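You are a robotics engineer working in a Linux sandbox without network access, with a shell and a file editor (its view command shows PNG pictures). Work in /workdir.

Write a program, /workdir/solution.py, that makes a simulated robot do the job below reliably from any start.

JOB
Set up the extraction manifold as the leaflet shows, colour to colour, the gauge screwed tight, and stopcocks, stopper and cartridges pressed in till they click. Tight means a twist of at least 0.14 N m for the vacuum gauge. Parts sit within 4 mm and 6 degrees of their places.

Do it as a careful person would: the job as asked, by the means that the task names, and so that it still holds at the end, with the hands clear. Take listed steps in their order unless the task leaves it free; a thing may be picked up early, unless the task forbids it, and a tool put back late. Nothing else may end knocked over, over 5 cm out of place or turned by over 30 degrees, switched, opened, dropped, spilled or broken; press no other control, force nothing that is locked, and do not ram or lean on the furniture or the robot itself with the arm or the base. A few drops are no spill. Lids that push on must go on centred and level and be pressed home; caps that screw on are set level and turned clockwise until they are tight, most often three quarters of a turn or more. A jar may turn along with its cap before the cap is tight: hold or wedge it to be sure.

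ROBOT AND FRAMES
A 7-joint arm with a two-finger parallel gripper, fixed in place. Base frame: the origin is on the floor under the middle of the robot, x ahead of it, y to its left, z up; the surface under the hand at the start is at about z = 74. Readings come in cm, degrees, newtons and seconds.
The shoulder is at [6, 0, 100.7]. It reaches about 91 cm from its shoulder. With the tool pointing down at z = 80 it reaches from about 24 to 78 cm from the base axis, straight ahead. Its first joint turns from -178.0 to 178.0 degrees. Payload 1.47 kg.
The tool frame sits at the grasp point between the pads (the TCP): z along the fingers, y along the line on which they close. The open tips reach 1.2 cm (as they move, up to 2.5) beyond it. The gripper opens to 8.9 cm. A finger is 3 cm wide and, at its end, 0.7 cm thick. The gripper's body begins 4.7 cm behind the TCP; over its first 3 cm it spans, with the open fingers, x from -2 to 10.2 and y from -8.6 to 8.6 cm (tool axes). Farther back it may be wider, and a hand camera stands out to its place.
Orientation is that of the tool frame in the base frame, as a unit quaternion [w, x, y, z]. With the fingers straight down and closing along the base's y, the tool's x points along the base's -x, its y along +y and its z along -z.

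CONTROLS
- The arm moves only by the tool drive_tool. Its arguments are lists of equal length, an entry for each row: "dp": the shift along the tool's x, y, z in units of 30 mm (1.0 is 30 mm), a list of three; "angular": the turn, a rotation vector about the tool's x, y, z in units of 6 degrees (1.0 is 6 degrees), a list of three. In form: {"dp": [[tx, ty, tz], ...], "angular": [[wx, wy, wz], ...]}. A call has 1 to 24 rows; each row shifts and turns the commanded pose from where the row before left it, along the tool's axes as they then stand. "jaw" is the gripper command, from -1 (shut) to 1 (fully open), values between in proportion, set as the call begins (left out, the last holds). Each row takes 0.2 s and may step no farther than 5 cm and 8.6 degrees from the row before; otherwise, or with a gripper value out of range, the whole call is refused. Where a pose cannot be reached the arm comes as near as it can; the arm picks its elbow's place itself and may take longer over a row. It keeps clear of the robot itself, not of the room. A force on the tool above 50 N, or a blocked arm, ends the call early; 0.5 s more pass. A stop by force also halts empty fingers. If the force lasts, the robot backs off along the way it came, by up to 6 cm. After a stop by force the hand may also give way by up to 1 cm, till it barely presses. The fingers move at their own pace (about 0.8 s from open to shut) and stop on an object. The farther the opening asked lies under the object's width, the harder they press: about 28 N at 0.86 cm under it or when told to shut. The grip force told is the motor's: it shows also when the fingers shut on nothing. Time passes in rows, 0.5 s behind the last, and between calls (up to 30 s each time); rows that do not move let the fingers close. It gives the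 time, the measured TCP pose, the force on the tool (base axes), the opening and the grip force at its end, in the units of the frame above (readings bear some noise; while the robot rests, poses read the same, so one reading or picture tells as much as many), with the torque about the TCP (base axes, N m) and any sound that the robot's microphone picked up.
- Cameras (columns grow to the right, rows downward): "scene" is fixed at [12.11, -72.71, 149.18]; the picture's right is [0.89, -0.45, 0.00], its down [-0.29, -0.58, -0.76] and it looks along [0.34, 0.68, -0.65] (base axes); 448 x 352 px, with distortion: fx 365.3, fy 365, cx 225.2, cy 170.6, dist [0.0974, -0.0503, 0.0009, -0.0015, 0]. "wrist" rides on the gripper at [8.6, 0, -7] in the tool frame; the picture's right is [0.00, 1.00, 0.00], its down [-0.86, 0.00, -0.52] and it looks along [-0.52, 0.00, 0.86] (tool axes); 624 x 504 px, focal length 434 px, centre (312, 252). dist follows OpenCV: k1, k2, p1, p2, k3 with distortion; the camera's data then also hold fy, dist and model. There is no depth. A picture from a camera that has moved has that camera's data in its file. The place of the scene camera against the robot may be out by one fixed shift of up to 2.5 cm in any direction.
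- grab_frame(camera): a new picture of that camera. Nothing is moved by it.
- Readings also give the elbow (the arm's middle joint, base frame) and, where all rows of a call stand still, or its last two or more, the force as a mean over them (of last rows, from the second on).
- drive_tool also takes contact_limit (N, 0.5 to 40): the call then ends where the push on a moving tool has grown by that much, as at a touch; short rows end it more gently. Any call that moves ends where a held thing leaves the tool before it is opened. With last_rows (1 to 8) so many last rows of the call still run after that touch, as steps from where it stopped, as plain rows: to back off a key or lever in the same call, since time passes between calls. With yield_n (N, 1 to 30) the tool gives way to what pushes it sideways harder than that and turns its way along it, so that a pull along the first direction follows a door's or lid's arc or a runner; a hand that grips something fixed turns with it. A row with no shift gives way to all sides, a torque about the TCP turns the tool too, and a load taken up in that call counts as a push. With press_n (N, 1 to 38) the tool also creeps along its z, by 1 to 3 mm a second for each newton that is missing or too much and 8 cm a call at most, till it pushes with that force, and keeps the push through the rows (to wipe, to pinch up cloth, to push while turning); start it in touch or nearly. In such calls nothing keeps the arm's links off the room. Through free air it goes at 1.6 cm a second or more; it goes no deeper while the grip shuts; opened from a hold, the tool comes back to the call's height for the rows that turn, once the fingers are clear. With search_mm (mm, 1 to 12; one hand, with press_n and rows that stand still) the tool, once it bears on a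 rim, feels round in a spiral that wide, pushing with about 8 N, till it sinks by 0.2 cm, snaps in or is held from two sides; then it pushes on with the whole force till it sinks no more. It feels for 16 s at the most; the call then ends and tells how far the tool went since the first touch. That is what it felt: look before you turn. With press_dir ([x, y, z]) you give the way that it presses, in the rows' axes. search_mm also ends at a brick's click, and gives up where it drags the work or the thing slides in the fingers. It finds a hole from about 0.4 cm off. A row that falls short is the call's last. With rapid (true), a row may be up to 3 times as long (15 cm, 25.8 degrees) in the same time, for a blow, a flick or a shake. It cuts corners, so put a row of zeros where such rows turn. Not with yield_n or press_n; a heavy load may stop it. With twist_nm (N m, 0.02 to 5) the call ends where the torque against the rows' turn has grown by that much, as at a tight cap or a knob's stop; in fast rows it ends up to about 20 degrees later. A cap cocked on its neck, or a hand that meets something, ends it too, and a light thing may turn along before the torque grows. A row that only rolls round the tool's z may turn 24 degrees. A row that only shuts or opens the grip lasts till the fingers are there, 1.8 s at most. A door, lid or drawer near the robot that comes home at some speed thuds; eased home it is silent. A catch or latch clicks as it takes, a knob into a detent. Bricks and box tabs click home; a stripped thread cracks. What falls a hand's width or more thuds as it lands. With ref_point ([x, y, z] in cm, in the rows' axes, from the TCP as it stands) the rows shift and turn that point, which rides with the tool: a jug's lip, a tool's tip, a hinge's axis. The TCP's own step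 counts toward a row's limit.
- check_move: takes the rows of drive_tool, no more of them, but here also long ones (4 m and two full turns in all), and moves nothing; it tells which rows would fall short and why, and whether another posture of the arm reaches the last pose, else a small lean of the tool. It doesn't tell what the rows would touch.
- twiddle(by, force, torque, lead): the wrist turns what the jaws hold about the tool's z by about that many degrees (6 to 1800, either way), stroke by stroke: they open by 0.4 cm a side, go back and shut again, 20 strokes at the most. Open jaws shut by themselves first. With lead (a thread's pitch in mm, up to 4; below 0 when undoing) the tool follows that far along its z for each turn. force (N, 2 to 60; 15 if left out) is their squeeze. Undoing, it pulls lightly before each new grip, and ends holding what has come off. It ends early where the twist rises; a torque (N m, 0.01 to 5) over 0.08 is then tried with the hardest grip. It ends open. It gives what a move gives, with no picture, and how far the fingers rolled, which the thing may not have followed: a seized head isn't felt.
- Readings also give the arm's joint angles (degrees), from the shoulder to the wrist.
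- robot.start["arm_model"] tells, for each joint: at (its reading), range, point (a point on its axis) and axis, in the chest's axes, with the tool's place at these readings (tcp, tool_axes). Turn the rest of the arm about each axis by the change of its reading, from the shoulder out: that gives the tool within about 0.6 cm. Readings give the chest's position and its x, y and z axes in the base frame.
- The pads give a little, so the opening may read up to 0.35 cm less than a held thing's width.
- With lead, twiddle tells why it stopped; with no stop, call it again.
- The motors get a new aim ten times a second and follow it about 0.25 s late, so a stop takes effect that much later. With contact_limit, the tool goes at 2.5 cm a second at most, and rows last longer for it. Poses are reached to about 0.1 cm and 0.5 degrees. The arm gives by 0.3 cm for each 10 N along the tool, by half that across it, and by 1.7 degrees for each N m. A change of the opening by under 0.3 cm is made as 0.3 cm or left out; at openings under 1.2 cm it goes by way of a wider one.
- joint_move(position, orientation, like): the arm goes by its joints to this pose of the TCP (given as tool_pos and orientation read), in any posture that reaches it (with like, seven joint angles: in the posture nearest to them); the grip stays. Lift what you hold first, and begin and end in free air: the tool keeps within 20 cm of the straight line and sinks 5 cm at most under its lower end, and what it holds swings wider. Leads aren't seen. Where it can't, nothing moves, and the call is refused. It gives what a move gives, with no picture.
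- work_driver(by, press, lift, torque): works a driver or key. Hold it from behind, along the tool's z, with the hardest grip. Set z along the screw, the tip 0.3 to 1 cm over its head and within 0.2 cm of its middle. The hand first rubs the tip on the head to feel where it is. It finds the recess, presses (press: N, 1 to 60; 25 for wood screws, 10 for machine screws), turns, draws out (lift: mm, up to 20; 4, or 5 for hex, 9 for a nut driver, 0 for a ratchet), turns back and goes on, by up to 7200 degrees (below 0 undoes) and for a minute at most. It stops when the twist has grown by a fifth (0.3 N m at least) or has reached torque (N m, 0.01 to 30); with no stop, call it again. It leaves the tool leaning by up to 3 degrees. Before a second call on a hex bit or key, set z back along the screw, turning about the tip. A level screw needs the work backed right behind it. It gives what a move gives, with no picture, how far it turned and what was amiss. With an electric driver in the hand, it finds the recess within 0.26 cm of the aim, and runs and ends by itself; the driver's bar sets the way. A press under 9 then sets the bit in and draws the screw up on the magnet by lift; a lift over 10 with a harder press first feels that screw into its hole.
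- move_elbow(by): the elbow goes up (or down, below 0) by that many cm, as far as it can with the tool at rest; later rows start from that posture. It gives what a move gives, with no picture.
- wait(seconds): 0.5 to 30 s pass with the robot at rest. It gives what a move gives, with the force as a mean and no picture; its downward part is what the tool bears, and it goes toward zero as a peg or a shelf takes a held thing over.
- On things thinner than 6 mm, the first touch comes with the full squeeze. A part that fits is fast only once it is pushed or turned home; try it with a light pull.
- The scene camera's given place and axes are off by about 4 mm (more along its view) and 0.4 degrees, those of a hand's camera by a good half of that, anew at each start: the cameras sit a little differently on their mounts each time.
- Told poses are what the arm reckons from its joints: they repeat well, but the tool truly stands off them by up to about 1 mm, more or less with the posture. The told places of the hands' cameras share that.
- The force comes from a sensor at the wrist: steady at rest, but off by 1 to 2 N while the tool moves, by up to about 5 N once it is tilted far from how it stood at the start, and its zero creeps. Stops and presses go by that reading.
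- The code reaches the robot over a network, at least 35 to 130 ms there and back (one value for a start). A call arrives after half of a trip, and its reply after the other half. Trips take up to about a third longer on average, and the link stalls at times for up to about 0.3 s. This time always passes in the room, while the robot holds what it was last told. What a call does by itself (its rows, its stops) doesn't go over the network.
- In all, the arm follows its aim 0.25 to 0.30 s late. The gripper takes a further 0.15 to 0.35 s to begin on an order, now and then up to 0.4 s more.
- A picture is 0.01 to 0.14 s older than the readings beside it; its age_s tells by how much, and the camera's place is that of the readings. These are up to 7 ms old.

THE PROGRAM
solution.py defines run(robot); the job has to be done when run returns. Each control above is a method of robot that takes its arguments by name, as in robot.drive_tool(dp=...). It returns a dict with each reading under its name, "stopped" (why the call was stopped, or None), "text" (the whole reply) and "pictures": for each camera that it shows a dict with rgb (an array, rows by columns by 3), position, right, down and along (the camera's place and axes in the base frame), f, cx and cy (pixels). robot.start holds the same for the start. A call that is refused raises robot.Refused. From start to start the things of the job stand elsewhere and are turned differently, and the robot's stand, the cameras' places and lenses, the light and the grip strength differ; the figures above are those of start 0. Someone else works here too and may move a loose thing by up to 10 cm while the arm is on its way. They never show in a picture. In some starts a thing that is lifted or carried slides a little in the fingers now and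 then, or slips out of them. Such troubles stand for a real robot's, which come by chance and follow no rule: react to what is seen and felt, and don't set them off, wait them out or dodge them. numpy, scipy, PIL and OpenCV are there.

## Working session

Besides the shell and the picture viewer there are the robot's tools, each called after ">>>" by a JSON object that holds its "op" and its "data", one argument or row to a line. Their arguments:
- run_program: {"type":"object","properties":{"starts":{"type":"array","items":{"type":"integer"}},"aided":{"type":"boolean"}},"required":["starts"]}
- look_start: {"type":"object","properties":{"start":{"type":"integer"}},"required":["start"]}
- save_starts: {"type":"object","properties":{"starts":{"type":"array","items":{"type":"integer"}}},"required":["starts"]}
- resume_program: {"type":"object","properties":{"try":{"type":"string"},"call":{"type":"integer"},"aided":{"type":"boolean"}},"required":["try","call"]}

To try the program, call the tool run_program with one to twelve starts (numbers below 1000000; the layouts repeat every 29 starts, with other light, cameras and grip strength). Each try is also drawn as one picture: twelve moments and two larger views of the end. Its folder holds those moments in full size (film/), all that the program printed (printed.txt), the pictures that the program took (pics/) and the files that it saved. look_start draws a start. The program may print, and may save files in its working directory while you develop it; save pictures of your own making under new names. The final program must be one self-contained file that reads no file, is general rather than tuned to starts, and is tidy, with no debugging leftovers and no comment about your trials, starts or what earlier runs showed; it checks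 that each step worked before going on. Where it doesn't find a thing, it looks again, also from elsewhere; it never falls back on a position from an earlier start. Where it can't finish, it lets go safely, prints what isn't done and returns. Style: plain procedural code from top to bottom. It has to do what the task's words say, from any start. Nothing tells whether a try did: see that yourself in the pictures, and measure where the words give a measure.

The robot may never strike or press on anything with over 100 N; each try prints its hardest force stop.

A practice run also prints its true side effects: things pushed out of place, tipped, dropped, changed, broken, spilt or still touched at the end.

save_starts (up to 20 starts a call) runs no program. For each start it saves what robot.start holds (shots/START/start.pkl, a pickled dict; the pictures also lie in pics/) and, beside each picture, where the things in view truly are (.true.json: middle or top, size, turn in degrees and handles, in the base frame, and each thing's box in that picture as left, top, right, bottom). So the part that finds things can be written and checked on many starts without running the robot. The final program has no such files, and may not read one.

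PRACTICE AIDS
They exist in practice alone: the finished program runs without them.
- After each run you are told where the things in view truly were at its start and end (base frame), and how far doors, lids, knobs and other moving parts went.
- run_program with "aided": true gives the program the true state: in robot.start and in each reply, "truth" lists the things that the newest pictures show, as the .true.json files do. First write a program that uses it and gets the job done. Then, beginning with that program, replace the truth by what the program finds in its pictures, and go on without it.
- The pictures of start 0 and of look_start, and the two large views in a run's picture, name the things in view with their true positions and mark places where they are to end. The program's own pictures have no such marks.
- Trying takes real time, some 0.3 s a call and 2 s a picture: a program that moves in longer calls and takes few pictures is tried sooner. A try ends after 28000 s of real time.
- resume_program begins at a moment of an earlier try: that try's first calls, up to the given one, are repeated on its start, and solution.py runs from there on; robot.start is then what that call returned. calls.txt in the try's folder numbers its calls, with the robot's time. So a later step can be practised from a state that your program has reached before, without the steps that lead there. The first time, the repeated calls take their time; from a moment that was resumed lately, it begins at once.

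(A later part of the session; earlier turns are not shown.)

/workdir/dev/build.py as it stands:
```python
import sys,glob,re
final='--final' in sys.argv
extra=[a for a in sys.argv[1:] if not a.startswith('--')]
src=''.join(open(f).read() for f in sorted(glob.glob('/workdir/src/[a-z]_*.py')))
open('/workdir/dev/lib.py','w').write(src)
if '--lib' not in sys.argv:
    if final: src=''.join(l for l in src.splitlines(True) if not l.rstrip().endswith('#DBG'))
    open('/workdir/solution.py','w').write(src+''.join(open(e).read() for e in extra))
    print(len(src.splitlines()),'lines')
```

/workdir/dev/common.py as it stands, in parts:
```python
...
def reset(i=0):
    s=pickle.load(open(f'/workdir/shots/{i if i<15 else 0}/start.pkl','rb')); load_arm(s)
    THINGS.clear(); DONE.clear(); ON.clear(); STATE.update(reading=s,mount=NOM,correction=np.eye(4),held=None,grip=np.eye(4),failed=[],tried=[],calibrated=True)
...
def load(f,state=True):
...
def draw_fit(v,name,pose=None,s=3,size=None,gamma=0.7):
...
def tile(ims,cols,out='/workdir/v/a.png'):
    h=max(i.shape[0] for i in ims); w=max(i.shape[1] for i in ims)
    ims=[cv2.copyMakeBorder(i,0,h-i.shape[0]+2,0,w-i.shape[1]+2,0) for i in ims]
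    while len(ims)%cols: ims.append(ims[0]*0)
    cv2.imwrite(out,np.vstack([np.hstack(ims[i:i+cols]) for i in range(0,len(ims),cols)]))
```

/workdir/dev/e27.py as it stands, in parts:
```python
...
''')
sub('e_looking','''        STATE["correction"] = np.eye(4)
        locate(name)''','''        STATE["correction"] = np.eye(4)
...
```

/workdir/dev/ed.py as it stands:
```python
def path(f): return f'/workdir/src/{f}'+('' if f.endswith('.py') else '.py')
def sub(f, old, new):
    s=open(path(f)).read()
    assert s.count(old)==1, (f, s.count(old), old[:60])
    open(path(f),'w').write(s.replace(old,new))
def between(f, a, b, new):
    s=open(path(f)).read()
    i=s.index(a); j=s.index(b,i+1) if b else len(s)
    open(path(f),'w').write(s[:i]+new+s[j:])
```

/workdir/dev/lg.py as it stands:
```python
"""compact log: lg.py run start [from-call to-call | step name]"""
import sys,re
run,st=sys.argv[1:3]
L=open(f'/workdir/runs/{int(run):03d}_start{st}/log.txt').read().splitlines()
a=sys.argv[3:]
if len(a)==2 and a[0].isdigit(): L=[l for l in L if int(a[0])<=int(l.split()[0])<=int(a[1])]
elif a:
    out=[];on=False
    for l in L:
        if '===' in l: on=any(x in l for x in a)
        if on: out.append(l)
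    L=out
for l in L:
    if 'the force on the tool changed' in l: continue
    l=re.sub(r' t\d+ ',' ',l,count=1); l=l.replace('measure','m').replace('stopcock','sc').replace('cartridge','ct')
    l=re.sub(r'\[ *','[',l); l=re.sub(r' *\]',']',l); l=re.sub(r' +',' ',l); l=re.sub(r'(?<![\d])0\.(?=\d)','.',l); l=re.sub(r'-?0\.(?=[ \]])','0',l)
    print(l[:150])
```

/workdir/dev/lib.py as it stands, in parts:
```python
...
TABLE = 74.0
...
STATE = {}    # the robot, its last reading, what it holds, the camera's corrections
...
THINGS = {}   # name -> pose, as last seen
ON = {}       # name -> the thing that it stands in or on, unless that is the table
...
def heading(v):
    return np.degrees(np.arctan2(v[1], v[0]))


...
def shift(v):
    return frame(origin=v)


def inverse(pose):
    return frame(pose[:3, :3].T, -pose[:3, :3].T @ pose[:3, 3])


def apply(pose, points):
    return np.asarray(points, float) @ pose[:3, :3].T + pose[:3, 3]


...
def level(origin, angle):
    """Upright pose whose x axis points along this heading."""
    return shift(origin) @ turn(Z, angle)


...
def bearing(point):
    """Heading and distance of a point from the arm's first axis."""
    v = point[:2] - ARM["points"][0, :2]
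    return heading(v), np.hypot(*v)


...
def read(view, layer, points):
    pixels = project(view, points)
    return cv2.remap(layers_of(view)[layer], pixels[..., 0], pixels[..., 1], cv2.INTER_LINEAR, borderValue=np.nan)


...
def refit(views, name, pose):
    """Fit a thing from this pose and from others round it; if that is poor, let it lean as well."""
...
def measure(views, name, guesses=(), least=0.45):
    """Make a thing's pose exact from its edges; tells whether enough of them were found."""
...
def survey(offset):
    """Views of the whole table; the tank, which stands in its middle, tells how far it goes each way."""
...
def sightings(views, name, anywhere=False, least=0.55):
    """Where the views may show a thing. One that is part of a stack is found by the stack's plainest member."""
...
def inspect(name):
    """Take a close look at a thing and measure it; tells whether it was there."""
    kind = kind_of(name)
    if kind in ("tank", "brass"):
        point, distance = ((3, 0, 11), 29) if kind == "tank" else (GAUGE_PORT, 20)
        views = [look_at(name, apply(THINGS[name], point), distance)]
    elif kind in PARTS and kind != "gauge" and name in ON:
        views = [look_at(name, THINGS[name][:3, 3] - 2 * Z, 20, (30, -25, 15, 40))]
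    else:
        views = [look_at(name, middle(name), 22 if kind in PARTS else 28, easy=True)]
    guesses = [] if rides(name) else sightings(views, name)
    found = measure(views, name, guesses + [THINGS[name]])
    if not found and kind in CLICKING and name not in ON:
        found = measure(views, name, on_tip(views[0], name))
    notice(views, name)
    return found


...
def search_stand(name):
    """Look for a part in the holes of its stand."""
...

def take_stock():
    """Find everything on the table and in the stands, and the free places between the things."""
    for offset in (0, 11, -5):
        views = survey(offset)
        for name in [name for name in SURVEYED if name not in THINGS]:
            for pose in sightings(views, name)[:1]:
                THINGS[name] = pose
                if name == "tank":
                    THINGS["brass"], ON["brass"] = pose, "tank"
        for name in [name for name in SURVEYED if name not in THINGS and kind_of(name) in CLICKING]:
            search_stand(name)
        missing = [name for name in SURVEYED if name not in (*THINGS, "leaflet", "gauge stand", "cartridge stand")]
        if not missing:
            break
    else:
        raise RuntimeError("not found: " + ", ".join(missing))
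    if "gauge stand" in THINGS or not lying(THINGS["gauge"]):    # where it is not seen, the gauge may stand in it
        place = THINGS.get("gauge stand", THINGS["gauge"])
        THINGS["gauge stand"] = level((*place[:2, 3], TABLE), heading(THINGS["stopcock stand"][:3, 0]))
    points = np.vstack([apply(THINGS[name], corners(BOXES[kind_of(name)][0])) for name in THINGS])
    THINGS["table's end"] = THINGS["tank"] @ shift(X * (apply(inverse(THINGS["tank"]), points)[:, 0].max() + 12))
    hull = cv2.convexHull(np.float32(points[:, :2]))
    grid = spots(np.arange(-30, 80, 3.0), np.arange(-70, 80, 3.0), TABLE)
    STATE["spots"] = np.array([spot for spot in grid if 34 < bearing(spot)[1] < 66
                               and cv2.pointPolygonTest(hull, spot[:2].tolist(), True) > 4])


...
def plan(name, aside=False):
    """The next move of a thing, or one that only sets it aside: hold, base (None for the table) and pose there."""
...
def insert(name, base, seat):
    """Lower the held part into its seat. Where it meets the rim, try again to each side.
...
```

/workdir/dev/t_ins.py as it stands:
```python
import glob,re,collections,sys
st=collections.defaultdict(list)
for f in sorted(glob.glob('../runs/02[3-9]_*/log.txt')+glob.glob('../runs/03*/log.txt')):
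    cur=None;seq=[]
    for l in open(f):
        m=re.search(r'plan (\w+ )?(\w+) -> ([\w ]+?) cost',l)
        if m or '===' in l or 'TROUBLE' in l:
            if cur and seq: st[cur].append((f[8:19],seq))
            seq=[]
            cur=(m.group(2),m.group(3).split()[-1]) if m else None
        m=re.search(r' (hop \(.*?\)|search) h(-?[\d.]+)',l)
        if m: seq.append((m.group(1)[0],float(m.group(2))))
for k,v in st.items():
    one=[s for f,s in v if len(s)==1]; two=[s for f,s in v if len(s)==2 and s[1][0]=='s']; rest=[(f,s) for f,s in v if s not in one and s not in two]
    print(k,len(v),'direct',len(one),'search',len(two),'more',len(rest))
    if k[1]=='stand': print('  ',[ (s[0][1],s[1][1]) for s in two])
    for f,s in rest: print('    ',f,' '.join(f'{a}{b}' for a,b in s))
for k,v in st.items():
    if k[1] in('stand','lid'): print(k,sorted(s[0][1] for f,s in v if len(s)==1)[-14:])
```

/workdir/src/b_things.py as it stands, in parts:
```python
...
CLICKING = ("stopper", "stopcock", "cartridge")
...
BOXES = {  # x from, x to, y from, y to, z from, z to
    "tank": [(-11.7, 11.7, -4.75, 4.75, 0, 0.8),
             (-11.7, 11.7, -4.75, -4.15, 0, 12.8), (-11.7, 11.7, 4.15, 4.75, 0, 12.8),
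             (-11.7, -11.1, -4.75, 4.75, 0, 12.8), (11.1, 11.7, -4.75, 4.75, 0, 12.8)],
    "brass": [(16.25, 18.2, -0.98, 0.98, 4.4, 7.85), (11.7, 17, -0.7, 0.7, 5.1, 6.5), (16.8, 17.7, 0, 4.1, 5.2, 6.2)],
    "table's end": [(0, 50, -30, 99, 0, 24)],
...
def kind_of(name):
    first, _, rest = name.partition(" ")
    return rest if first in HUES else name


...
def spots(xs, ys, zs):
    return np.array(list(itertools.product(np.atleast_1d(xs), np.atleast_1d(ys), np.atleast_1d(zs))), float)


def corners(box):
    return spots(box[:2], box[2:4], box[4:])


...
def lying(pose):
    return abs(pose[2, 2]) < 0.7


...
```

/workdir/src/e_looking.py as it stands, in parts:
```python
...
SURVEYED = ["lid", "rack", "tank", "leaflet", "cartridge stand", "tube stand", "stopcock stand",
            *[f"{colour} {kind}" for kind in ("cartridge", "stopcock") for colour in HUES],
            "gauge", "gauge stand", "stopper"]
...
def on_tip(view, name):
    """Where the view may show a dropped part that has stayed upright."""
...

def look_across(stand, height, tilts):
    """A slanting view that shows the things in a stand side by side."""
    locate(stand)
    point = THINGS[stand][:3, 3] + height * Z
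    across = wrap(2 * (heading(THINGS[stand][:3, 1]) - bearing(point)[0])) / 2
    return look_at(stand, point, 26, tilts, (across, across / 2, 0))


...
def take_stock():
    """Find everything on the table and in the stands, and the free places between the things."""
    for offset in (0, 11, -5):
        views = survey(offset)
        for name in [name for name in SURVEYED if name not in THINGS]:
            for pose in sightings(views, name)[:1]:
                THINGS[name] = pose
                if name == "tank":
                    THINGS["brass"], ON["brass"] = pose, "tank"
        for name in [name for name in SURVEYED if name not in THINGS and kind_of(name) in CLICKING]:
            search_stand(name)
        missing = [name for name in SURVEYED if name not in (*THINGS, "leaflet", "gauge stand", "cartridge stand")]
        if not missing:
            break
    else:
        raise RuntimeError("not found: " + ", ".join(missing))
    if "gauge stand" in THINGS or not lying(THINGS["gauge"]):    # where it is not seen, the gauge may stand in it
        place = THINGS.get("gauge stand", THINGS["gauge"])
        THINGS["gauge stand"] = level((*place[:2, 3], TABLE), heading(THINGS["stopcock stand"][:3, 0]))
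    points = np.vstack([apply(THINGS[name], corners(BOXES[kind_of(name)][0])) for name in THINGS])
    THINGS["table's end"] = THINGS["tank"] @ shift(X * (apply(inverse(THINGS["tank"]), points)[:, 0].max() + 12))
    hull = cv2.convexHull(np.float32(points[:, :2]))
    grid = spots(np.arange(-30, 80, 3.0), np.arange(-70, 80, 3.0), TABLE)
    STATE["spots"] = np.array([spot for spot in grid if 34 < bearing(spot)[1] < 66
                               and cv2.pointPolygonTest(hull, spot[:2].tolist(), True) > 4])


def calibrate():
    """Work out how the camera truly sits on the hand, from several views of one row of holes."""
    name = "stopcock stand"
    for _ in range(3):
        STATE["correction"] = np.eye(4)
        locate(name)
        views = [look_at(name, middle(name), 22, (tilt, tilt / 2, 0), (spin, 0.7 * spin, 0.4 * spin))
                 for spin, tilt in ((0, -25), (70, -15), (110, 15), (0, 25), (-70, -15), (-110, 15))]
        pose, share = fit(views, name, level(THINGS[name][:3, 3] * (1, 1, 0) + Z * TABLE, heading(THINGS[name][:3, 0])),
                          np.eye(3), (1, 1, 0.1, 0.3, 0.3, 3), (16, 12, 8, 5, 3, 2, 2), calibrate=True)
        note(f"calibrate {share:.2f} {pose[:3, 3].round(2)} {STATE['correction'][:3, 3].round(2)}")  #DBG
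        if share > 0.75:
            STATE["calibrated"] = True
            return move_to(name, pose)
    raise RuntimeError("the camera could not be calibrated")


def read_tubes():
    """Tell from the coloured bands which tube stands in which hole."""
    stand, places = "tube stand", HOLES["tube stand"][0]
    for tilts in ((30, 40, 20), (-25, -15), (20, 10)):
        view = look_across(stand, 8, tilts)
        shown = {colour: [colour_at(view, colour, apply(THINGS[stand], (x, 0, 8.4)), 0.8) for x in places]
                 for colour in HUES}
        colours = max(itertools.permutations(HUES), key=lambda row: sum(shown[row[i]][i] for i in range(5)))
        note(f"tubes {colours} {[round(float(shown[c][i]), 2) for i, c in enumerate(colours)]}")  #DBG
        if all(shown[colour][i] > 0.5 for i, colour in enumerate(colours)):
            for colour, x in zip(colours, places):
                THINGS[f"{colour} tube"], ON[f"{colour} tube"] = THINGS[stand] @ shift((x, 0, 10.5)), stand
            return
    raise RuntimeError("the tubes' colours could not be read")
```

View /workdir/v/a.png

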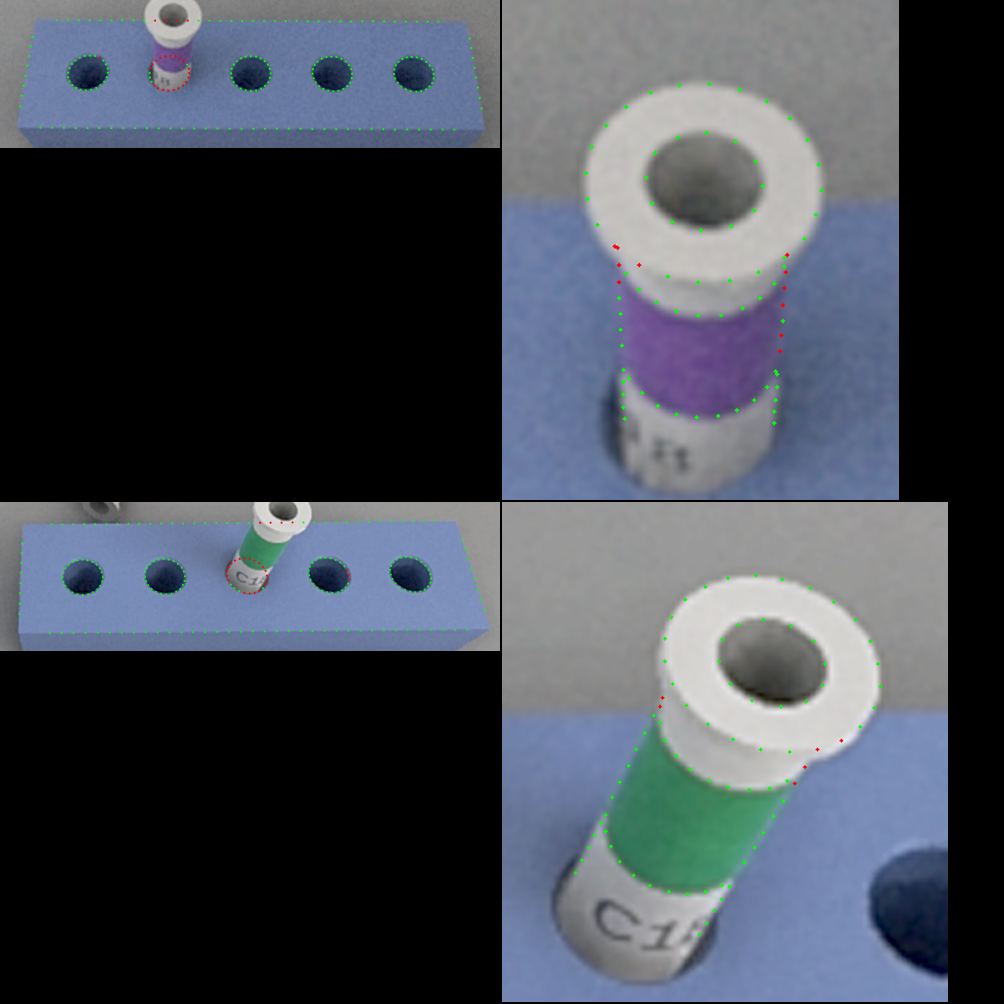

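```bash
cd /workdir; python - <<'EOF'
import sys; sys.path.insert(0,'dev')
from ed import *
s=open('src/e_looking.py').read()
i=s.index('def calibrate():'); j=s.index('def read_tubes():'); cal=s[i:j]; s=s[:i]+s[j:]
s=s.replace('def look_across(',cal+'def look_across(')
open('src/e_looking.py','w').write(s)
sub('e_looking','''        for name in [name for name in SURVEYED if name not in THINGS and kind_of(name) in CLICKING]:
''','''        if "stopcock stand" in THINGS and not STATE["calibrated"]:
            calibrate()
        for name in [name for name in SURVEYED if name not in THINGS and kind_of(name) in CLICKING]:
''')
sub('h_steps','''        calibrate()
''','')
EOF
cd dev; cat > t_x.py <<'EOF'
from common import *
reset(19); ims=[]
for c in (927,933,1027):
    v=load(f'/workdir/runs/026_start19/v{c:04d}.pkl'); STATE['log']=[]; STATE['calibrated']=True
    n='blue stopcock'; g=on_tip(v,n); print([x[:3,3].round(2) for x in g]); print(measure([v],n,g),STATE['log'],heading(THINGS[n][:3,0]))
    ims.append(draw_fit(v,n,None,4,300,.6))
STATE['spots']=STATE.get('spots'); STATE['log']=[]; STATE['tried']=[]; print(plan(n) is not None,STATE['log'])
tile(ims,4)
EOF
python t_x.py; grep -n "read_tubes\|take_stock\|calibrate" dry.py t_dry.py
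```

```text
[array([ 44.13, -40.43,  79.33])]
True ['927 t1652 measure blue stopcock 0.56 d[-0.08  0.01  0.02] r[-0.   0.1 98.9] at [ 44.05 -40.42  79.35]'] 98.9240473536645
[array([ 44.06, -40.45,  79.34])]
True ['933 t1661 measure blue stopcock 0.73 d[0.02 0.05 0.02] r[ -0.   0. 101.] at [ 44.08 -40.4   79.36]'] 100.98508543637578
[array([ 44.12, -40.4 ,  79.38])]
True ['1027 t1770 measure blue stopcock 0.46 d[-0.07 -0.06  0.01] r[0.000e+00 1.000e-01 1.015e+02] at [ 44.05 -40.46  79.38]'] 101.51132178137371
True ['1027 t1770 plan blue stopcock -> lid cost 1.1 ease 1 berth 0.15 hold 0.3 w1.2 pitch 0 head 180 seat [2.5 0.  8. ] -90']
```

View /workdir/v/a.png

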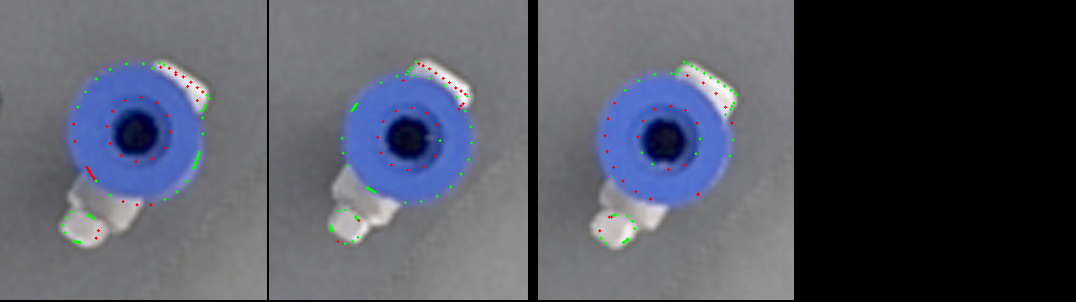

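```bash
cd /workdir; python - <<'EOF'
import sys; sys.path.insert(0,'dev')
from ed import *
sub('e_looking','''on_tip(views[0], name))''','''on_tip(views[0], name), 0.38)''')
between('e_looking','def take_stock():','def read_tubes','''def map_table():
    """Note where the table ends and the places on it that may be used, going by the things that were found."""
    THINGS.pop("table's end", None)
    points = np.vstack([apply(THINGS[name], corners(BOXES[kind_of(name)][0])) for name in THINGS])
    THINGS["table's end"] = THINGS["tank"] @ shift(X * (apply(inverse(THINGS["tank"]), points)[:, 0].max() + 12))
    hull = cv2.convexHull(np.float32(points[:, :2]))
    grid = spots(np.arange(-30, 80, 3.0), np.arange(-70, 80, 3.0), TABLE)
    STATE["spots"] = np.array([spot for spot in grid if 34 < bearing(spot)[1] < 66
                               and cv2.pointPolygonTest(hull, spot[:2].tolist(), True) > 4])


def take_stock():
    """Find everything on the table and in the stands."""
    for offset in (0, 11, -5):
        views = survey(offset)
        for name in [name for name in SURVEYED if name not in THINGS]:
            for pose in sightings(views, name)[:1]:
                THINGS[name] = pose
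                if name == "tank":
                    THINGS["brass"], ON["brass"] = pose, "tank"
        if "tank" in THINGS and "stopcock stand" in THINGS:
            map_table()
            if not STATE["calibrated"]:
                calibrate()
            for name in [name for name in SURVEYED if name not in THINGS and kind_of(name) in CLICKING]:
                search_stand(name)
        missing = [name for name in SURVEYED if name not in (*THINGS, "leaflet", "gauge stand", "cartridge stand")]
        if not missing:
            break
    else:
        raise RuntimeError("not found: " + ", ".join(missing))
    if "gauge stand" in THINGS or not lying(THINGS["gauge"]):    # where it is not seen, the gauge may stand in it
        place = THINGS.get("gauge stand", THINGS["gauge"])
        THINGS["gauge stand"] = level((*place[:2, 3], TABLE), heading(THINGS["stopcock stand"][:3, 0]))


''')
EOF
cat dev/dry.py | head -80; python dev/build.py
```

```text
"""kinematic stand-in for the robot: exercises planning and motion without pictures"""
from common import *
class Refused(Exception): pass
class Dry:
    Refused=Refused
    def __init__(s,joints,gap=8.88):
        s.q=np.radians(joints); s.pose=forward(s.q)[0]; s.gap=gap; s.t=0; s.width=1.2; s.warn=[]; s.high=0; s.carry=0
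    def reply(s,**k):
        return dict({'t':s.t,'tool_pos':s.pose[:3,3].tolist(),'orientation':quaternion(s.pose),'joint angles':np.degrees(s.q).tolist(),'finger_gap':s.gap,'stopped':None,'ft_force':[0,0,0]},**k)
    def wait(s,seconds): s.t+=seconds; return s.reply()
    def track(s,pose):
        q=s.q
        for i in range(30):
            tool,points,axes=forward(q)
            e=np.r_[(pose[:3,3]-tool[:3,3])/30,cv2.Rodrigues(pose[:3,:3]@tool[:3,:3].T)[0].ravel()]
            if np.linalg.norm(e)<1e-3: break
            J=np.vstack([np.cross(axes,tool[:3,3]-points).T/30,axes.T]); st=J.T@np.linalg.solve(J@J.T+1e-4*np.eye(6),e)
            q=np.clip(q+st*min(1,.3/np.abs(st).max()),ARM['limits'][:,0],ARM['limits'][:,1])
        else: s.warn.append(f'unreach{pose[:3,3].round()}')
        s.q,s.pose=q,pose
    def drive_tool(s,dp,angular,jaw=None,**k):
        if jaw is not None: s.gap=s.width if jaw==-1 and s.width else (jaw+1)/2*8.88
        p=s.pose
        for d,a in zip(dp,angular):
            assert np.linalg.norm(d)*3<5 and np.linalg.norm(a)*6<8.6
            p=p@frame(cv2.Rodrigues(np.radians(np.array(a,float)*6))[0],np.array(d)*3); s.track(p); s.t+=.2
        s.t+=.5
        if STATE['held']: s.high=max(s.high,p[2,3])
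        return s.reply()
    def joint_move(s,position,orientation,like):
        q=np.radians(like); s.t+=1+np.degrees(np.abs(q-s.q).max())/45
        if STATE['held']: s.high=max(s.high,max(forward(j)[0][2,3] for j in swing(s.q,q)))
        s.q=q; STATE['reading']=dict(STATE['reading'],tool_pos=position,orientation=orientation); s.pose=tool_pose(); return s.reply()
    def twiddle(s,**k): return s.reply(**{'fingers rolled':900,'stopped':'rose to the torque'})
def patch():
    lib.note=lambda t: STATE.setdefault('log',[]).append(t)
    lib.look=lambda: dict(tool=tool_pose()); lib.measure=lambda *a,**k: True; lib.notice=lambda *a:None; lib.sightings=lambda *a,**k:[]
    lib.handle_score=lambda *a:100; lib.read=lambda *a:np.ones(1)
    def lower(goal,mouth=0): glide(goal); return True
    lib.lower=lower
    def press(force,*a,**k): STATE['clicked']|=force>10
    lib.press=press
    g=lib.grasp
    def grasp(name,hold): STATE['robot'].width=hold['width']; return g(name,hold)
    lib.grasp=grasp
def start(joints=None,gap=8.88):
    r=Dry(joints or STATE['reading']['joint angles'],gap); STATE.update(robot=r,reading=r.reply(),clicked=False,turned=False,log=[]); return r
os.chdir('/tmp')
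1982 lines
```

>>> {"op": "run_program", "data": {
  "starts": [19,22,23,24,25]
}}

```text
start 19: the program ran to its end; ended at 2429 s after 1352 calls; force stops 0; side effects: none; picture: runs/027_start19/film.png
truly, at the start (base frame, cm): collection rack middle [45.5, 29.7, 79.6], turned -66.0 degrees; manifold lid middle [62.8, 35.1, 77.3], turned -79.0 degrees; red collection tube middle [31.5, 29.3, 79.5], turned -90.0 degrees; yellow collection tube middle [31.5, 39.5, 79.5], turned -90.0 degrees; green collection tube middle [31.5, 25.9, 79.5], turned -90.0 degrees; blue collection tube middle [31.5, 36.1, 79.5], turned -90.0 degrees; purple collection tube middle [31.5, 32.7, 79.5], turned -90.0 degrees; red stopcock middle [63.4, 1.5, 74.7], turned -96.0 degrees; red extraction cartridge middle [66.3, -28.7, 74.9], turned -25.0 degrees; yellow stopcock middle [67.5, -22.2, 74.5], turned 99.0 degrees; yellow extraction cartridge middle [33.6, -40.0, 74.9], turned 38.0 degrees; green stopcock middle [52.0, -35.3, 74.5], turned 18.0 degrees; green extraction cartridge middle [57.6, -33.6, 78.2], turned -94.0 degrees; blue stopcock middle [38.1, 1.7, 74.5], turned -90.0 degrees; blue extraction cartridge middle [42.0, -10.9, 74.9], turned 145.0 degrees; purple stopcock middle [62.8, -11.1, 74.5], turned 64.0 degrees
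truly, at the end (base frame, cm): collection rack middle [52.2, 2.6, 80.4], turned -90.0 degrees; manifold lid middle [52.0, 2.4, 87.3], turned -90.0 degrees; red stopcock middle [51.8, 10.9, 90.1], turned -90.0 degrees; red extraction cartridge middle [52.0, 10.9, 94.9], turned 83.0 degrees; yellow stopcock middle [51.8, 7.9, 90.1], turned -91.0 degrees; yellow extraction cartridge middle [52.0, 7.9, 94.9], turned 129.0 degrees; green stopcock middle [51.8, 4.9, 90.1], turned -90.0 degrees; green extraction cartridge middle [52.0, 4.9, 94.9], turned -90.0 degrees; blue stopcock middle [51.7, -0.1, 90.1], turned -90.0 degrees; blue extraction cartridge middle [51.9, -0.1, 94.9], turned -58.0 degrees; purple stopcock middle [51.7, -3.1, 90.1], turned -89.0 degrees; purple extraction cartridge middle [51.9, -3.1, 94.9], turned -99.0 degrees; blanking stopper middle [51.9, -6.1, 89.6], turned -33.0 degrees; vacuum gauge middle [52.0, -14.7, 83.3], turned 6.0 degrees; vacuum tank middle [52.0, -0.8, 80.4], turned -90.0 degrees; leaflet middle [84.0, -7.1, 87.3], turned -94.0 degrees
At the gauge: the gauge was not where it had been.
At the green stopcock: the green stopcock would not go into the stopcock stand.
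At the red cartridge: the red cartridge slipped out of the fingers.
At the yellow cartridge: the yellow cartridge slipped out of the fingers.
The manifold is set up.

start 22: the program ran to its end; ended at 1918 s after 1073 calls; force stops 0; side effects: none; picture: runs/027_start22/film.png
truly, at the start (base frame, cm): collection rack middle [35.8, 42.0, 79.6], turned -90.0 degrees; manifold lid middle [55.6, 43.9, 77.3], turned -88.0 degrees; red collection tube middle [27.5, 39.1, 79.5], turned -87.0 degrees; yellow collection tube middle [26.9, 49.3, 79.5], turned -87.0 degrees; green collection tube middle [27.6, 35.7, 79.5], turned -87.0 degrees; blue collection tube middle [27.1, 45.9, 79.5], turned -87.0 degrees; purple collection tube middle [27.3, 42.5, 79.5], turned -87.0 degrees; red stopcock middle [58.7, 13.4, 74.7], turned -150.0 degrees; red extraction cartridge middle [66.4, -10.5, 74.9], turned 83.0 degrees; yellow stopcock middle [72.0, -17.9, 74.5], turned 106.0 degrees; yellow extraction cartridge middle [63.7, -32.1, 74.9], turned 4.0 degrees; green stopcock middle [35.9, 13.3, 74.5], turned -171.0 degrees; green extraction cartridge middle [65.0, -21.8, 74.9], turned 32.0 degrees; blue stopcock middle [27.1, -11.3, 74.5], turned 153.0 degrees; blue extraction cartridge middle [37.1, -4.7, 74.9], turned -140.0 degrees; purple stopcock middle [32.5, 6.2, 74.5], turned -112.0 degrees
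truly, at the end (base frame, cm): collection rack middle [47.0, 12.6, 80.4], turned -90.0 degrees; manifold lid middle [46.9, 12.4, 87.3], turned -90.0 degrees; red collection tube middle [47.0, 21.2, 80.3], turned -89.0 degrees; red stopcock middle [46.7, 20.9, 90.1], turned -89.0 degrees; red extraction cartridge middle [46.9, 20.9, 94.9], turned 31.0 degrees; yellow stopcock middle [46.7, 17.9, 90.1], turned -90.0 degrees; yellow extraction cartridge middle [46.9, 17.9, 94.9], turned -60.0 degrees; green stopcock middle [46.7, 14.9, 90.1], turned -90.0 degrees; green extraction cartridge middle [46.9, 14.9, 94.9], turned -86.0 degrees; blue stopcock middle [46.7, 9.9, 90.1], turned -90.0 degrees; blue extraction cartridge middle [46.8, 9.8, 94.9], turned -80.0 degrees; purple stopcock middle [46.6, 6.9, 90.1], turned -91.0 degrees; purple extraction cartridge middle [46.9, 6.8, 95.0], turned 172.0 degrees; blanking stopper middle [46.8, 3.9, 89.6], turned 2.0 degrees; vacuum gauge middle [46.8, -4.8, 83.3], turned -83.0 degrees; vacuum tank middle [46.9, 9.2, 80.4], turned -90.0 degrees
The manifold is set up.

start 23: the program ran to its end; ended at 2282 s after 1246 calls; force stops 0; side effects: none; picture: runs/027_start23/film.png
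truly, at the start (base frame, cm): collection rack middle [39.5, 51.9, 79.6], turned -94.0 degrees; manifold lid middle [60.3, 56.5, 77.3], turned -13.0 degrees; red collection tube middle [29.9, 37.9, 79.5], turned -80.0 degrees; yellow collection tube middle [28.1, 48.0, 79.5], turned -80.0 degrees; green collection tube middle [30.5, 34.6, 79.5], turned -80.0 degrees; blue collection tube middle [28.7, 44.6, 79.5], turned -80.0 degrees; purple collection tube middle [29.3, 41.3, 79.5], turned -80.0 degrees; red stopcock middle [45.7, -14.3, 74.5], turned 163.0 degrees; red extraction cartridge middle [43.8, -33.1, 74.9], turned 17.0 degrees; yellow stopcock middle [59.9, -13.0, 74.7], turned 16.0 degrees; yellow extraction cartridge middle [39.0, -33.4, 74.9], turned 112.0 degrees; green stopcock middle [60.4, -4.0, 74.5], turned -94.0 degrees; green extraction cartridge middle [31.0, 5.3, 74.9], turned -159.0 degrees; blue stopcock middle [27.9, -1.0, 74.5], turned 179.0 degrees; blue extraction cartridge middle [42.0, 1.0, 74.9], turned -10.0 degrees; purple stopcock middle [51.0, -30.9, 74.5], turned 42.0 degrees
truly, at the end (base frame, cm): collection rack middle [47.2, 22.6, 80.4], turned -90.0 degrees; manifold lid middle [47.1, 22.4, 87.3], turned -90.0 degrees; red collection tube middle [47.2, 31.2, 80.3], turned -89.0 degrees; red stopcock middle [46.9, 30.9, 90.1], turned -90.0 degrees; red extraction cartridge middle [47.1, 30.9, 94.9], turned 8.0 degrees; yellow stopcock middle [46.9, 27.9, 90.1], turned -90.0 degrees; yellow extraction cartridge middle [47.1, 27.9, 94.9], turned -79.0 degrees; green stopcock middle [46.9, 24.9, 90.1], turned -90.0 degrees; green extraction cartridge middle [47.1, 24.9, 94.9], turned -110.0 degrees; blue stopcock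 middle [46.9, 19.9, 90.1], turned -90.0 degrees; blue extraction cartridge middle [47.1, 19.9, 95.0], turned -70.0 degrees; purple stopcock middle [46.9, 16.9, 90.1], turned -90.0 degrees; purple extraction cartridge middle [47.1, 16.7, 94.9], turned -108.0 degrees; blanking stopper middle [47.1, 13.9, 89.6], turned -62.0 degrees; vacuum gauge middle [47.0, 5.3, 83.3], turned 120.0 degrees; vacuum tank middle [47.0, 19.2, 80.4], turned -90.0 degrees
At the green stopcock: the green stopcock was not where it had been.
At the green stopcock: the green stopcock has turned in the fingers.
At the blue stopcock: the blue stopcock slipped out of the fingers.
At the purple stopcock: the purple stopcock slipped out of the fingers.
The purple stopcock has been moved.
The manifold is set up.

start 24: the program ran to its end; ended at 2158 s after 1232 calls; force stops 0; side effects: none; picture: runs/027_start24/film.png
truly, at the start (base frame, cm): collection rack middle [46.2, 41.8, 79.6], turned -93.0 degrees; manifold lid middle [69.5, 46.7, 77.3], turned -142.0 degrees; red collection tube middle [35.9, 34.3, 79.5], turned -75.0 degrees; yellow collection tube middle [33.3, 44.2, 79.5], turned -75.0 degrees; green collection tube middle [36.8, 31.1, 79.5], turned -75.0 degrees; blue collection tube middle [34.2, 40.9, 79.5], turned -75.0 degrees; purple collection tube middle [35.0, 37.6, 79.5], turned -75.0 degrees; red stopcock middle [42.8, 8.8, 74.7], turned -6.0 degrees; red extraction cartridge middle [67.0, -4.2, 74.9], turned 175.0 degrees; yellow stopcock middle [51.0, -30.4, 74.5], turned 117.0 degrees; yellow extraction cartridge middle [27.9, -23.3, 74.8], turned -88.0 degrees; green stopcock middle [39.2, -13.9, 74.5], turned -95.0 degrees; green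 extraction cartridge middle [52.3, -14.9, 74.9], turned -133.0 degrees; blue stopcock middle [38.0, 3.4, 74.5], turned 83.0 degrees; blue extraction cartridge middle [45.6, -38.3, 74.9], turned 9.0 degrees; purple stopcock middle [73.8, -24.2, 74.5], turned 135.0 degrees
truly, at the end (base frame, cm): collection rack middle [51.9, 12.6, 80.4], turned -90.0 degrees; manifold lid middle [52.0, 12.4, 87.3], turned -90.0 degrees; red stopcock middle [51.8, 20.9, 90.1], turned -91.0 degrees; red extraction cartridge middle [52.0, 20.9, 94.9], turned 47.0 degrees; yellow stopcock middle [51.8, 17.9, 90.1], turned -92.0 degrees; yellow extraction cartridge middle [52.0, 17.9, 94.9], turned -38.0 degrees; green stopcock middle [51.8, 14.9, 90.1], turned -90.0 degrees; green extraction cartridge middle [52.0, 14.8, 94.9], turned -98.0 degrees; blue stopcock middle [51.8, 9.9, 90.1], turned -91.0 degrees; blue extraction cartridge middle [51.9, 9.9, 94.9], turned -57.0 degrees; purple stopcock middle [51.8, 6.9, 90.1], turned -90.0 degrees; purple extraction cartridge middle [52.0, 7.0, 95.0], turned -52.0 degrees; blanking stopper middle [51.9, 3.9, 89.6], turned 9.0 degrees; vacuum gauge middle [51.9, -4.7, 83.3], turned 111.0 degrees; vacuum tank middle [52.0, 9.2, 80.4], turned -90.0 degrees; collection tube stand middle [35.0, 37.6, 76.0], turned -75.0 degrees
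At the red stopcock: the red stopcock has turned in the fingers.
At the blue stopcock: the blue stopcock has turned in the fingers.
At the yellow cartridge: the yellow cartridge slipped out of the fingers.
The manifold is set up.

start 25: the program ran to its end; ended at 2319 s after 1332 calls; force stops 0; side effects: none; picture: runs/027_start25/film.png
truly, at the start (base frame, cm): collection rack middle [47.3, 51.9, 79.6], turned -76.0 degrees; manifold lid middle [68.8, 55.5, 77.3], turned 31.0 degrees; red collection tube middle [33.3, 31.9, 79.5], turned -108.0 degrees; yellow collection tube middle [36.4, 41.6, 79.5], turned -108.0 degrees; green collection tube middle [32.2, 28.7, 79.5], turned -108.0 degrees; blue collection tube middle [35.4, 38.4, 79.5], turned -108.0 degrees; purple collection tube middle [34.3, 35.2, 79.5], turned -108.0 degrees; red stopcock middle [35.4, -28.2, 74.7], turned -180.0 degrees; red extraction cartridge middle [55.4, -37.0, 74.9], turned 28.0 degrees; yellow stopcock middle [52.3, -4.9, 74.5], turned -82.0 degrees; yellow extraction cartridge middle [41.6, 10.5, 74.9], turned -126.0 degrees; green stopcock middle [51.2, -15.0, 74.5], turned -1.0 degrees; green extraction cartridge middle [60.4, 6.8, 74.9], turned -65.0 degrees; blue stopcock middle [32.8, 2.0, 74.5], turned 53.0 degrees; blue extraction cartridge middle [68.3, 17.7, 74.9], turned 178.0 degrees; purple stopcock middle [54.2, -41.8, 74.5], turned -158.0 degrees
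truly, at the end (base frame, cm): collection rack middle [52.1, 17.7, 80.4], turned -90.0 degrees; manifold lid middle [51.9, 17.4, 87.3], turned -90.0 degrees; red stopcock middle [51.7, 25.9, 90.1], turned -90.0 degrees; red extraction cartridge middle [51.9, 25.9, 94.9], turned 6.0 degrees; yellow stopcock middle [51.7, 22.9, 90.1], turned -90.0 degrees; yellow extraction cartridge middle [51.9, 22.9, 94.9], turned -92.0 degrees; green stopcock middle [51.7, 19.9, 90.1], turned -90.0 degrees; green extraction cartridge middle [51.9, 19.9, 94.9], turned -92.0 degrees; blue stopcock middle [51.7, 14.9, 90.1], turned -90.0 degrees; blue extraction cartridge middle [51.8, 14.9, 94.9], turned -43.0 degrees; purple stopcock middle [51.7, 11.9, 90.1], turned -90.0 degrees; purple extraction cartridge middle [51.9, 11.9, 94.9], turned -66.0 degrees; blanking stopper middle [51.9, 8.9, 89.6], turned -62.0 degrees; vacuum gauge middle [52.0, 0.3, 83.3], turned 34.0 degrees; vacuum tank middle [52.0, 14.3, 80.4], turned -90.0 degrees; collection tube stand middle [34.3, 35.2, 76.0], turned -108.0 degrees
At the yellow stopcock: the fingers did not get a true hold on the yellow stopcock.
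The yellow stopcock has been moved.
The manifold is set up.
```

```bash
cd /workdir/dev; python t_ins.py | grep -E "027|^\(" | head -30; python lg.py 027 19 "gauge" | grep -v deviates | cut -c1-160 | head -30;  python lg.py 027 19 "green stopcock" | grep -v deviates | cut -c1-160 | head -70
```

```text
('gauge', 'stand') 6 direct 5 search 0 more 1
('gauge', 'brass') 25 direct 25 search 0 more 0
('rack', 'tank') 25 direct 24 search 0 more 1
('tube', 'rack') 125 direct 125 search 0 more 0
('lid', 'tank') 25 direct 25 search 0 more 0
('stopper', 'lid') 25 direct 25 search 0 more 0
('stopcock', 'stand') 123 direct 117 search 3 more 3
     027_start19 h0.73 h0.8 h0.75 h0.8 h0.77 h0.77 h0.78 h0.76 h0.77 h0.75 h0.78 h0.79 h0.79
('stopcock', 'lid') 118 direct 118 search 0 more 0
('cartridge', 'stopcock') 92 direct 2 search 89 more 1
('gauge', 'stand') [-0.11, -0.01, 0.03, 0.08, 0.18]
('stopper', 'lid') [0.16, 0.28, 0.29, 0.38, 0.45, 0.57, 0.58, 0.59, 0.59, 0.6, 0.61, 0.63, 0.63, 0.64]
('stopcock', 'stand') [0.05, 0.05, 0.05, 0.06, 0.06, 0.06, 0.06, 0.06, 0.07, 0.07, 0.08, 0.1, 0.11, 0.65]
('stopcock', 'lid') [0.45, 0.49, 0.49, 0.5, 0.54, 0.56, 0.56, 0.57, 0.58, 0.58, 0.58, 0.59, 0.61, 0.69]
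76 === gauge
80 m tank .83 d[-1.16 .05 -.03] r[.2 .2 3.7] at [51.97 2.49 73.97]
80 m tank .83 d[-.55 .06 -.03] r[.2 .2 .4] at [51.97 2.49 73.97]
84 m gauge .80 d[.05 .04 -.01] r[0 0 0] at [30.08 -22.13 78.79]
84 m gauge .01 d[-.05 0 0] r[0 0 0] at [29.85 -22.31 85.57]
84 m gauge .08 d[-.04 .07 0] r[0 0 0] at [29.86 -22.28 85.57]
84 m gauge .32 d[.11 .18 0] r[0 0 -2.] at [30.01 -22.21 79.6]
84 m gauge .36 d[.11 .11 -.01] r[0 0 3.6] at [29.99 -22.19 79.59]
84 m gauge .35 d[.09 .13 0] r[0 0 5.3] at [30 -22.2 79.6]
84 m gauge .80 d[-.04 .11 -.01] r[0 0 0] at [30.08 -22.13 78.79]
84 plan gauge -> brass cost .8 ease 1 berth .15 hold .3 w4.1 pitch 0 head -60 seat [17.2 0 11.6] 75
88 m gauge .04 d[.01 -.13 0] r[0 0 0] at [30.08 -22.25 78.8]
92 m gauge .51 d[-.26 -.29 -.01] r[-8.3 1. 5.9] at [37.15 -16.27 76.04]
92 m gauge .01 d[.07 .15 0] r[0 0 0] at [30.14 -21.98 78.8]
93 TROUBLE gauge: the gauge was not where it had been
98 m tank .82 d[-1.07 .08 -.07] r[.2 .1 3.3] at [51.99 2.5 73.93]
98 m tank .82 d[.02 .01 -.07] r[.2 .1 0] at [51.99 2.5 73.93]
101 m gauge .54 d[-.2 -.25 .01] r[7.8 0 4.3] at [37.14 -16.35 76.06]
101 m gauge .55 d[.06 .06 .01] r[-2.3 0 -.9] at [37.14 -16.35 76.06]
101 plan gauge -> None cost 14.8 ease 1 berth .15 hold 1.1 w4.1 pitch 0 head 180 seat [42.1 -20.3 76.1] 92
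106 m gauge .70 d[.1 .08 -.09] r[2.6 .1 -.5] at [37.11 -16.48 75.96]
111 gap 4.11 for 4.1
120 m gauge .58 d[-.08 0 -.08] r[1.2 .2 -.5] at [42.05 -20.4 75.97]
120 plan gauge -> gauge stand cost 6.9 ease 1 berth .15 hold 2.2 w4.1 pitch 60 head 0 seat [0 0 5.6] 135
128 m gauge .55 d[-.05 -.07 -.02] r[.4 0 .5] at [42.13 -20.45 76.03]
131 gap 4.11 for 4.1
139 m gauge .50 d[.02 .06 .04] r[-.1 -.2 0] at [35.81 -30.27 82.19]
139 m gauge stand .96 d[-.46 .15 -.05] r[0 0 0] at [35.49 -30.09 73.95]
142 hop (0, 0) h.03 off [.03 -.03]
146 m gauge .64 d[-.01 .12 -.16] r[0 0 0] at [35.48 -29.97 79.38]
643 === green sc
649 m green sc .78 d[-.03 -.18 -.02] r[-1.638e+02 -6.100e+00 1.000e-01] at [52.35 -37.21 74.58]
649 m green sc .19 d[-.33 .05 0] r[104.8 3.1 2.] at [52.98 -37.81 74.6]
649 m ct stand .91 d[-.03 -.09 -.05] r[0 -.2 -.1] at [57.42 -33.54 73.95]
649 m sc stand .97 d[.06 .02 -.07] r[0 0 .4] at [45.92 -33.58 73.93]
649 plan green sc -> None cost 19.8 ease 1 berth .15 hold 6.7 w3.8 pitch 0 head 90 seat [65.6 15.9 74.6] -77
655 m green sc .71 d[.02 -.01 -.03] r[-1.7 0 .5] at [52.34 -37.19 74.57]
658 gap 3.81 for 3.8
669 m green sc .78 d[-.01 .04 -.04] r[-.8 0 -.3] at [65.6 15.87 74.56]
669 plan green sc -> sc stand cost 6.8 ease 1 berth .15 hold 1.6 w1.2 pitch 60 head 0 seat [-8. 0 4.6] -120
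675 m green sc .81 d[-.02 -.07 -.02] r[-.9 0 .1] at [65.53 15.87 74.58]
681 gap 1.19 for 1.2
683 way explored 2
692 m green sc .48 d[.02 .07 -.04] r[1.3 .7 0] at [45.86 -25.59 80.81]
692 m sc stand .96 d[-.02 -.03 -.03] r[-.1 0 -.3] at [45.9 -33.61 73.97]
696 hop (0, 0) h.73 off [.14 .04]
699 m green sc .60 d[.03 .02 -.01] r[-.6 -.1 0] at [45.96 -25.52 79.96]
699 m sc stand .97 d[-.01 .01 -.05] r[-.2 0 0] at [45.89 -33.6 73.95]
702 hop (1, 0) h.80 off [-.03 -.02]
705 m green sc .56 d[.02 0 -.01] r[-.1 .1 0] at [45.82 -25.8 79.85]
705 m sc stand 1.00 d[-.01 -.01 -.05] r[-.2 0 -.1] at [45.88 -33.61 73.95]
707 hop (-1, 0) h.75 off [.08 -.08]
710 m green sc .55 d[.01 .01 .01] r[-.2 .5 -.1] at [46.01 -25.42 79.9]
710 m sc stand 1.00 d[.01 -.03 -.06] r[-.2 0 0] at [45.89 -33.64 73.94]
714 hop (0, 1) h.80 off [.02 .01]
717 m green sc .61 d[.01 -.01 -.01] r[.1 -.1 -.1] at [46.16 -25.64 79.82]
717 m sc stand .97 d[-.01 .02 -.06] r[-.2 0 .1] at [45.88 -33.62 73.94]
721 hop (0, -1) h.77 off [-.03 .01]
724 m green sc .57 d[.01 0 0] r[0 .4 0] at [45.6 -25.5 79.94]
724 m sc stand .97 d[.01 .03 -.04] r[-.2 0 0] at [45.88 -33.59 73.96]
728 hop (2, 0) h.77 off [.02 .03]
731 m green sc .62 d[.01 0 -.01] r[-.3 0 -.1] at [45.8 -25.99 79.88]
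731 m sc stand .97 d[0 -.03 -.04] r[-.1 0 0] at [45.88 -33.62 73.96]
735 hop (-2, 0) h.78 off [.06 -.04]
738 m green sc .62 d[.01 -.01 0] r[.2 .1 0] at [46.1 -25.17 79.88]
738 m sc stand 1.00 d[.02 -.01 -.04] r[-.2 0 0] at [45.9 -33.63 73.96]
741 hop (1, 1) h.76 off [.07 .04]
744 m green sc .58 d[.01 -.01 0] r[.3 .1 0] at [46.18 -25.89 79.98]
744 m sc stand 1.00 d[.01 .03 -.04] r[-.2 0 .1] at [45.91 -33.6 73.96]
748 hop (-1, -1) h.77 off [-.01 .02]
751 m green sc .60 d[0 0 0] r[-.2 .3 0] at [45.72 -25.21 79.95]
751 m sc stand 1.00 d[-.02 -.01 -.04] r[-.1 0 0] at [45.89 -33.61 73.96]
755 hop (1, -1) h.75 off [-.01 .04]
758 m green sc .60 d[0 .01 0] r[-.2 .2 -.1] at [45.56 -25.71 79.86]
758 m sc stand 1.00 d[-.03 -.02 -.05] r[-.2 0 -.1] at [45.87 -33.63 73.95]
762 hop (-1, 1) h.78 off [-.07 .02]
765 m green sc .62 d[.01 .01 0] r[-.2 -.2 0] at [46.14 -25.43 79.84]
765 m sc stand .97 d[.04 .01 -.05] r[-.2 0 0] at [45.91 -33.62 73.95]
767 hop (3, 0) h.79 off [.02 .01]
770 m green sc .57 d[0 .01 .01] r[-.2 .3 0] at [45.71 -26.28 79.87]
770 m sc stand 1.00 d[-.03 -.01 -.04] r[-.2 0 -.1] at [45.88 -33.63 73.96]
774 hop (-3, 0) h.79 off [.09 .04]
777 m green sc .64 d[.02 -.02 -.01] r[.5 -.1 0] at [46.25 -24.85 79.88]
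777 m sc stand .94 d[.01 .01 -.04] r[-.2 0 .1] at [45.89 -33.62 73.96]
777 TROUBLE green sc: the green sc would not go into the sc stand
778 way explored 1
787 m green sc .85 d[-.08 .07 -.02] r[-4.9 0 -.1] at [68.72 12.96 74.58]
792 m lid .99 d[-.15 -.07 -.08] r[0 0 .1] at [51.97 2.41 83.92]
792 m lid .99 d[-.03 .02 -.08] r[0 0 .1] at [51.97 2.41 83.92]
796 m green sc .87 d[.08 0 -.02] r[-169. -1.3 .2] at [68.76 12.97 74.58]
796 m green sc .86 d[0 .04 -.02] r[2.6 0 0] at [68.76 12.97 74.58]
796 plan green sc -> sc stand cost 6.7 ease 1 berth .15 hold 1.5 w1.2 pitch 60 head 0 seat [-8. 0 4.6] -120
800 m green sc .81 d[.02 -.06 -.02] r[2.2 0 -.2] at [68.71 12.94 74.58]
802 touch -.08
806 gap 1.16 for 1.2
808 way explored 2
817 m green sc .54 d[0 .05 -.07] r[1.6 1.1 0] at [45.89 -25.56 80.74]
817 m sc stand .98 d[0 .01 -.02] r[-.2 0 -.1] at [45.9 -33.61 73.98]
820 hop (0, 0) h-.00 off [.02 .02]
824 m green sc .69 d[.03 .03 -.06] r[0 -.1 -4.1] at [45.95 -25.57 78.49]
```

```bash
cd /workdir/dev; cat > t_x.py <<'EOF'
from common import *
reset(19); ims=[]
for c in (675,692,699,777,800,817):
    v=load(f'/workdir/runs/027_start19/v{c:04d}.pkl'); STATE['log']=[]
    n='green stopcock'
    p,s=refit([v],n,THINGS[n]); print(c,STATE['log'], np.round(STATE['reading']['joint angles']), STATE['reading']['tool_pos'])
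    ims.append(draw_fit(v,n,p,4,480,.6))
tile(ims,3)
EOF
python t_x.py; sed -n 675,690p ../runs/027_start19/calls.txt;  grep -E "^6(7[5-9]|8[0-9]) " ../runs/027_start19/log.txt | cut -c1-200
```

```text
675 ['675 t1227 measure green stopcock 0.81 d[-0.02 -0.07 -0.02] r[-0.9 -0.   0.1] at [65.53 15.87 74.58]'] [ 36.  58.  -3.  68. -52.  87. 130.] [65.38, 16.85, 81.74]
692 ['692 t1251 measure green stopcock 0.48 d[ 0.02  0.07 -0.04] r[ 1.3  0.7 -0. ] at [ 45.86 -25.59  80.81]'] [-44.  25.  -3. 111.  30.  64.  42.] [45.31, -27.63, 81.8]
699 ['699 t1259 measure green stopcock 0.60 d[ 0.03  0.02 -0.01] r[-0.6 -0.1 -0. ] at [ 45.96 -25.52  79.96]'] [-44.  25.  -2. 113.  33.  62.  40.] [45.37, -27.59, 80.94]
777 ['777 t1349 measure green stopcock 0.64 d[ 0.02 -0.02 -0.01] r[ 0.5 -0.1  0. ] at [ 46.25 -24.85  79.88]'] [-43.  26.  -4. 110.  32.  64.  41.] [45.68, -27.07, 80.83]
800 ['800 t1397 measure green stopcock 0.81 d[ 0.02 -0.06 -0.02] r[ 2.2 -0.  -0.2] at [68.71 12.94 74.58]'] [ 36.  64. -11.  58. -45.  87. 124.] [68.49, 13.97, 81.71]
817 ['817 t1422 measure green stopcock 0.54 d[-0.    0.05 -0.07] r[1.6 1.1 0. ] at [ 45.89 -25.56  80.74]'] [-44.  25.  -2. 111.  30.  64.  42.] [45.3, -27.67, 81.82]
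675 1227.1 s grab_frame
676 1230.0 s drive_tool
677 1233.2 s drive_tool
678 1234.1 s drive_tool
679 1234.9 s drive_tool
680 1235.8 s drive_tool
681 1237.2 s drive_tool
682 1238.3 s drive_tool
683 1240.2 s drive_tool
684 1241.9 s joint_move
685 1243.5 s joint_move
686 1245.2 s joint_move
687 1246.2 s joint_move
688 1247.4 s wait
689 1247.5 s grab_frame
690 1250.1 s drive_tool
675 t1227 measure green stopcock 0.81 d[-0.02 -0.07 -0.02] r[-0.9 -0.   0.1] at [65.53 15.87 74.58]
681 t1237 gap 1.19 for 1.2
683 t1240 way explored 2
```

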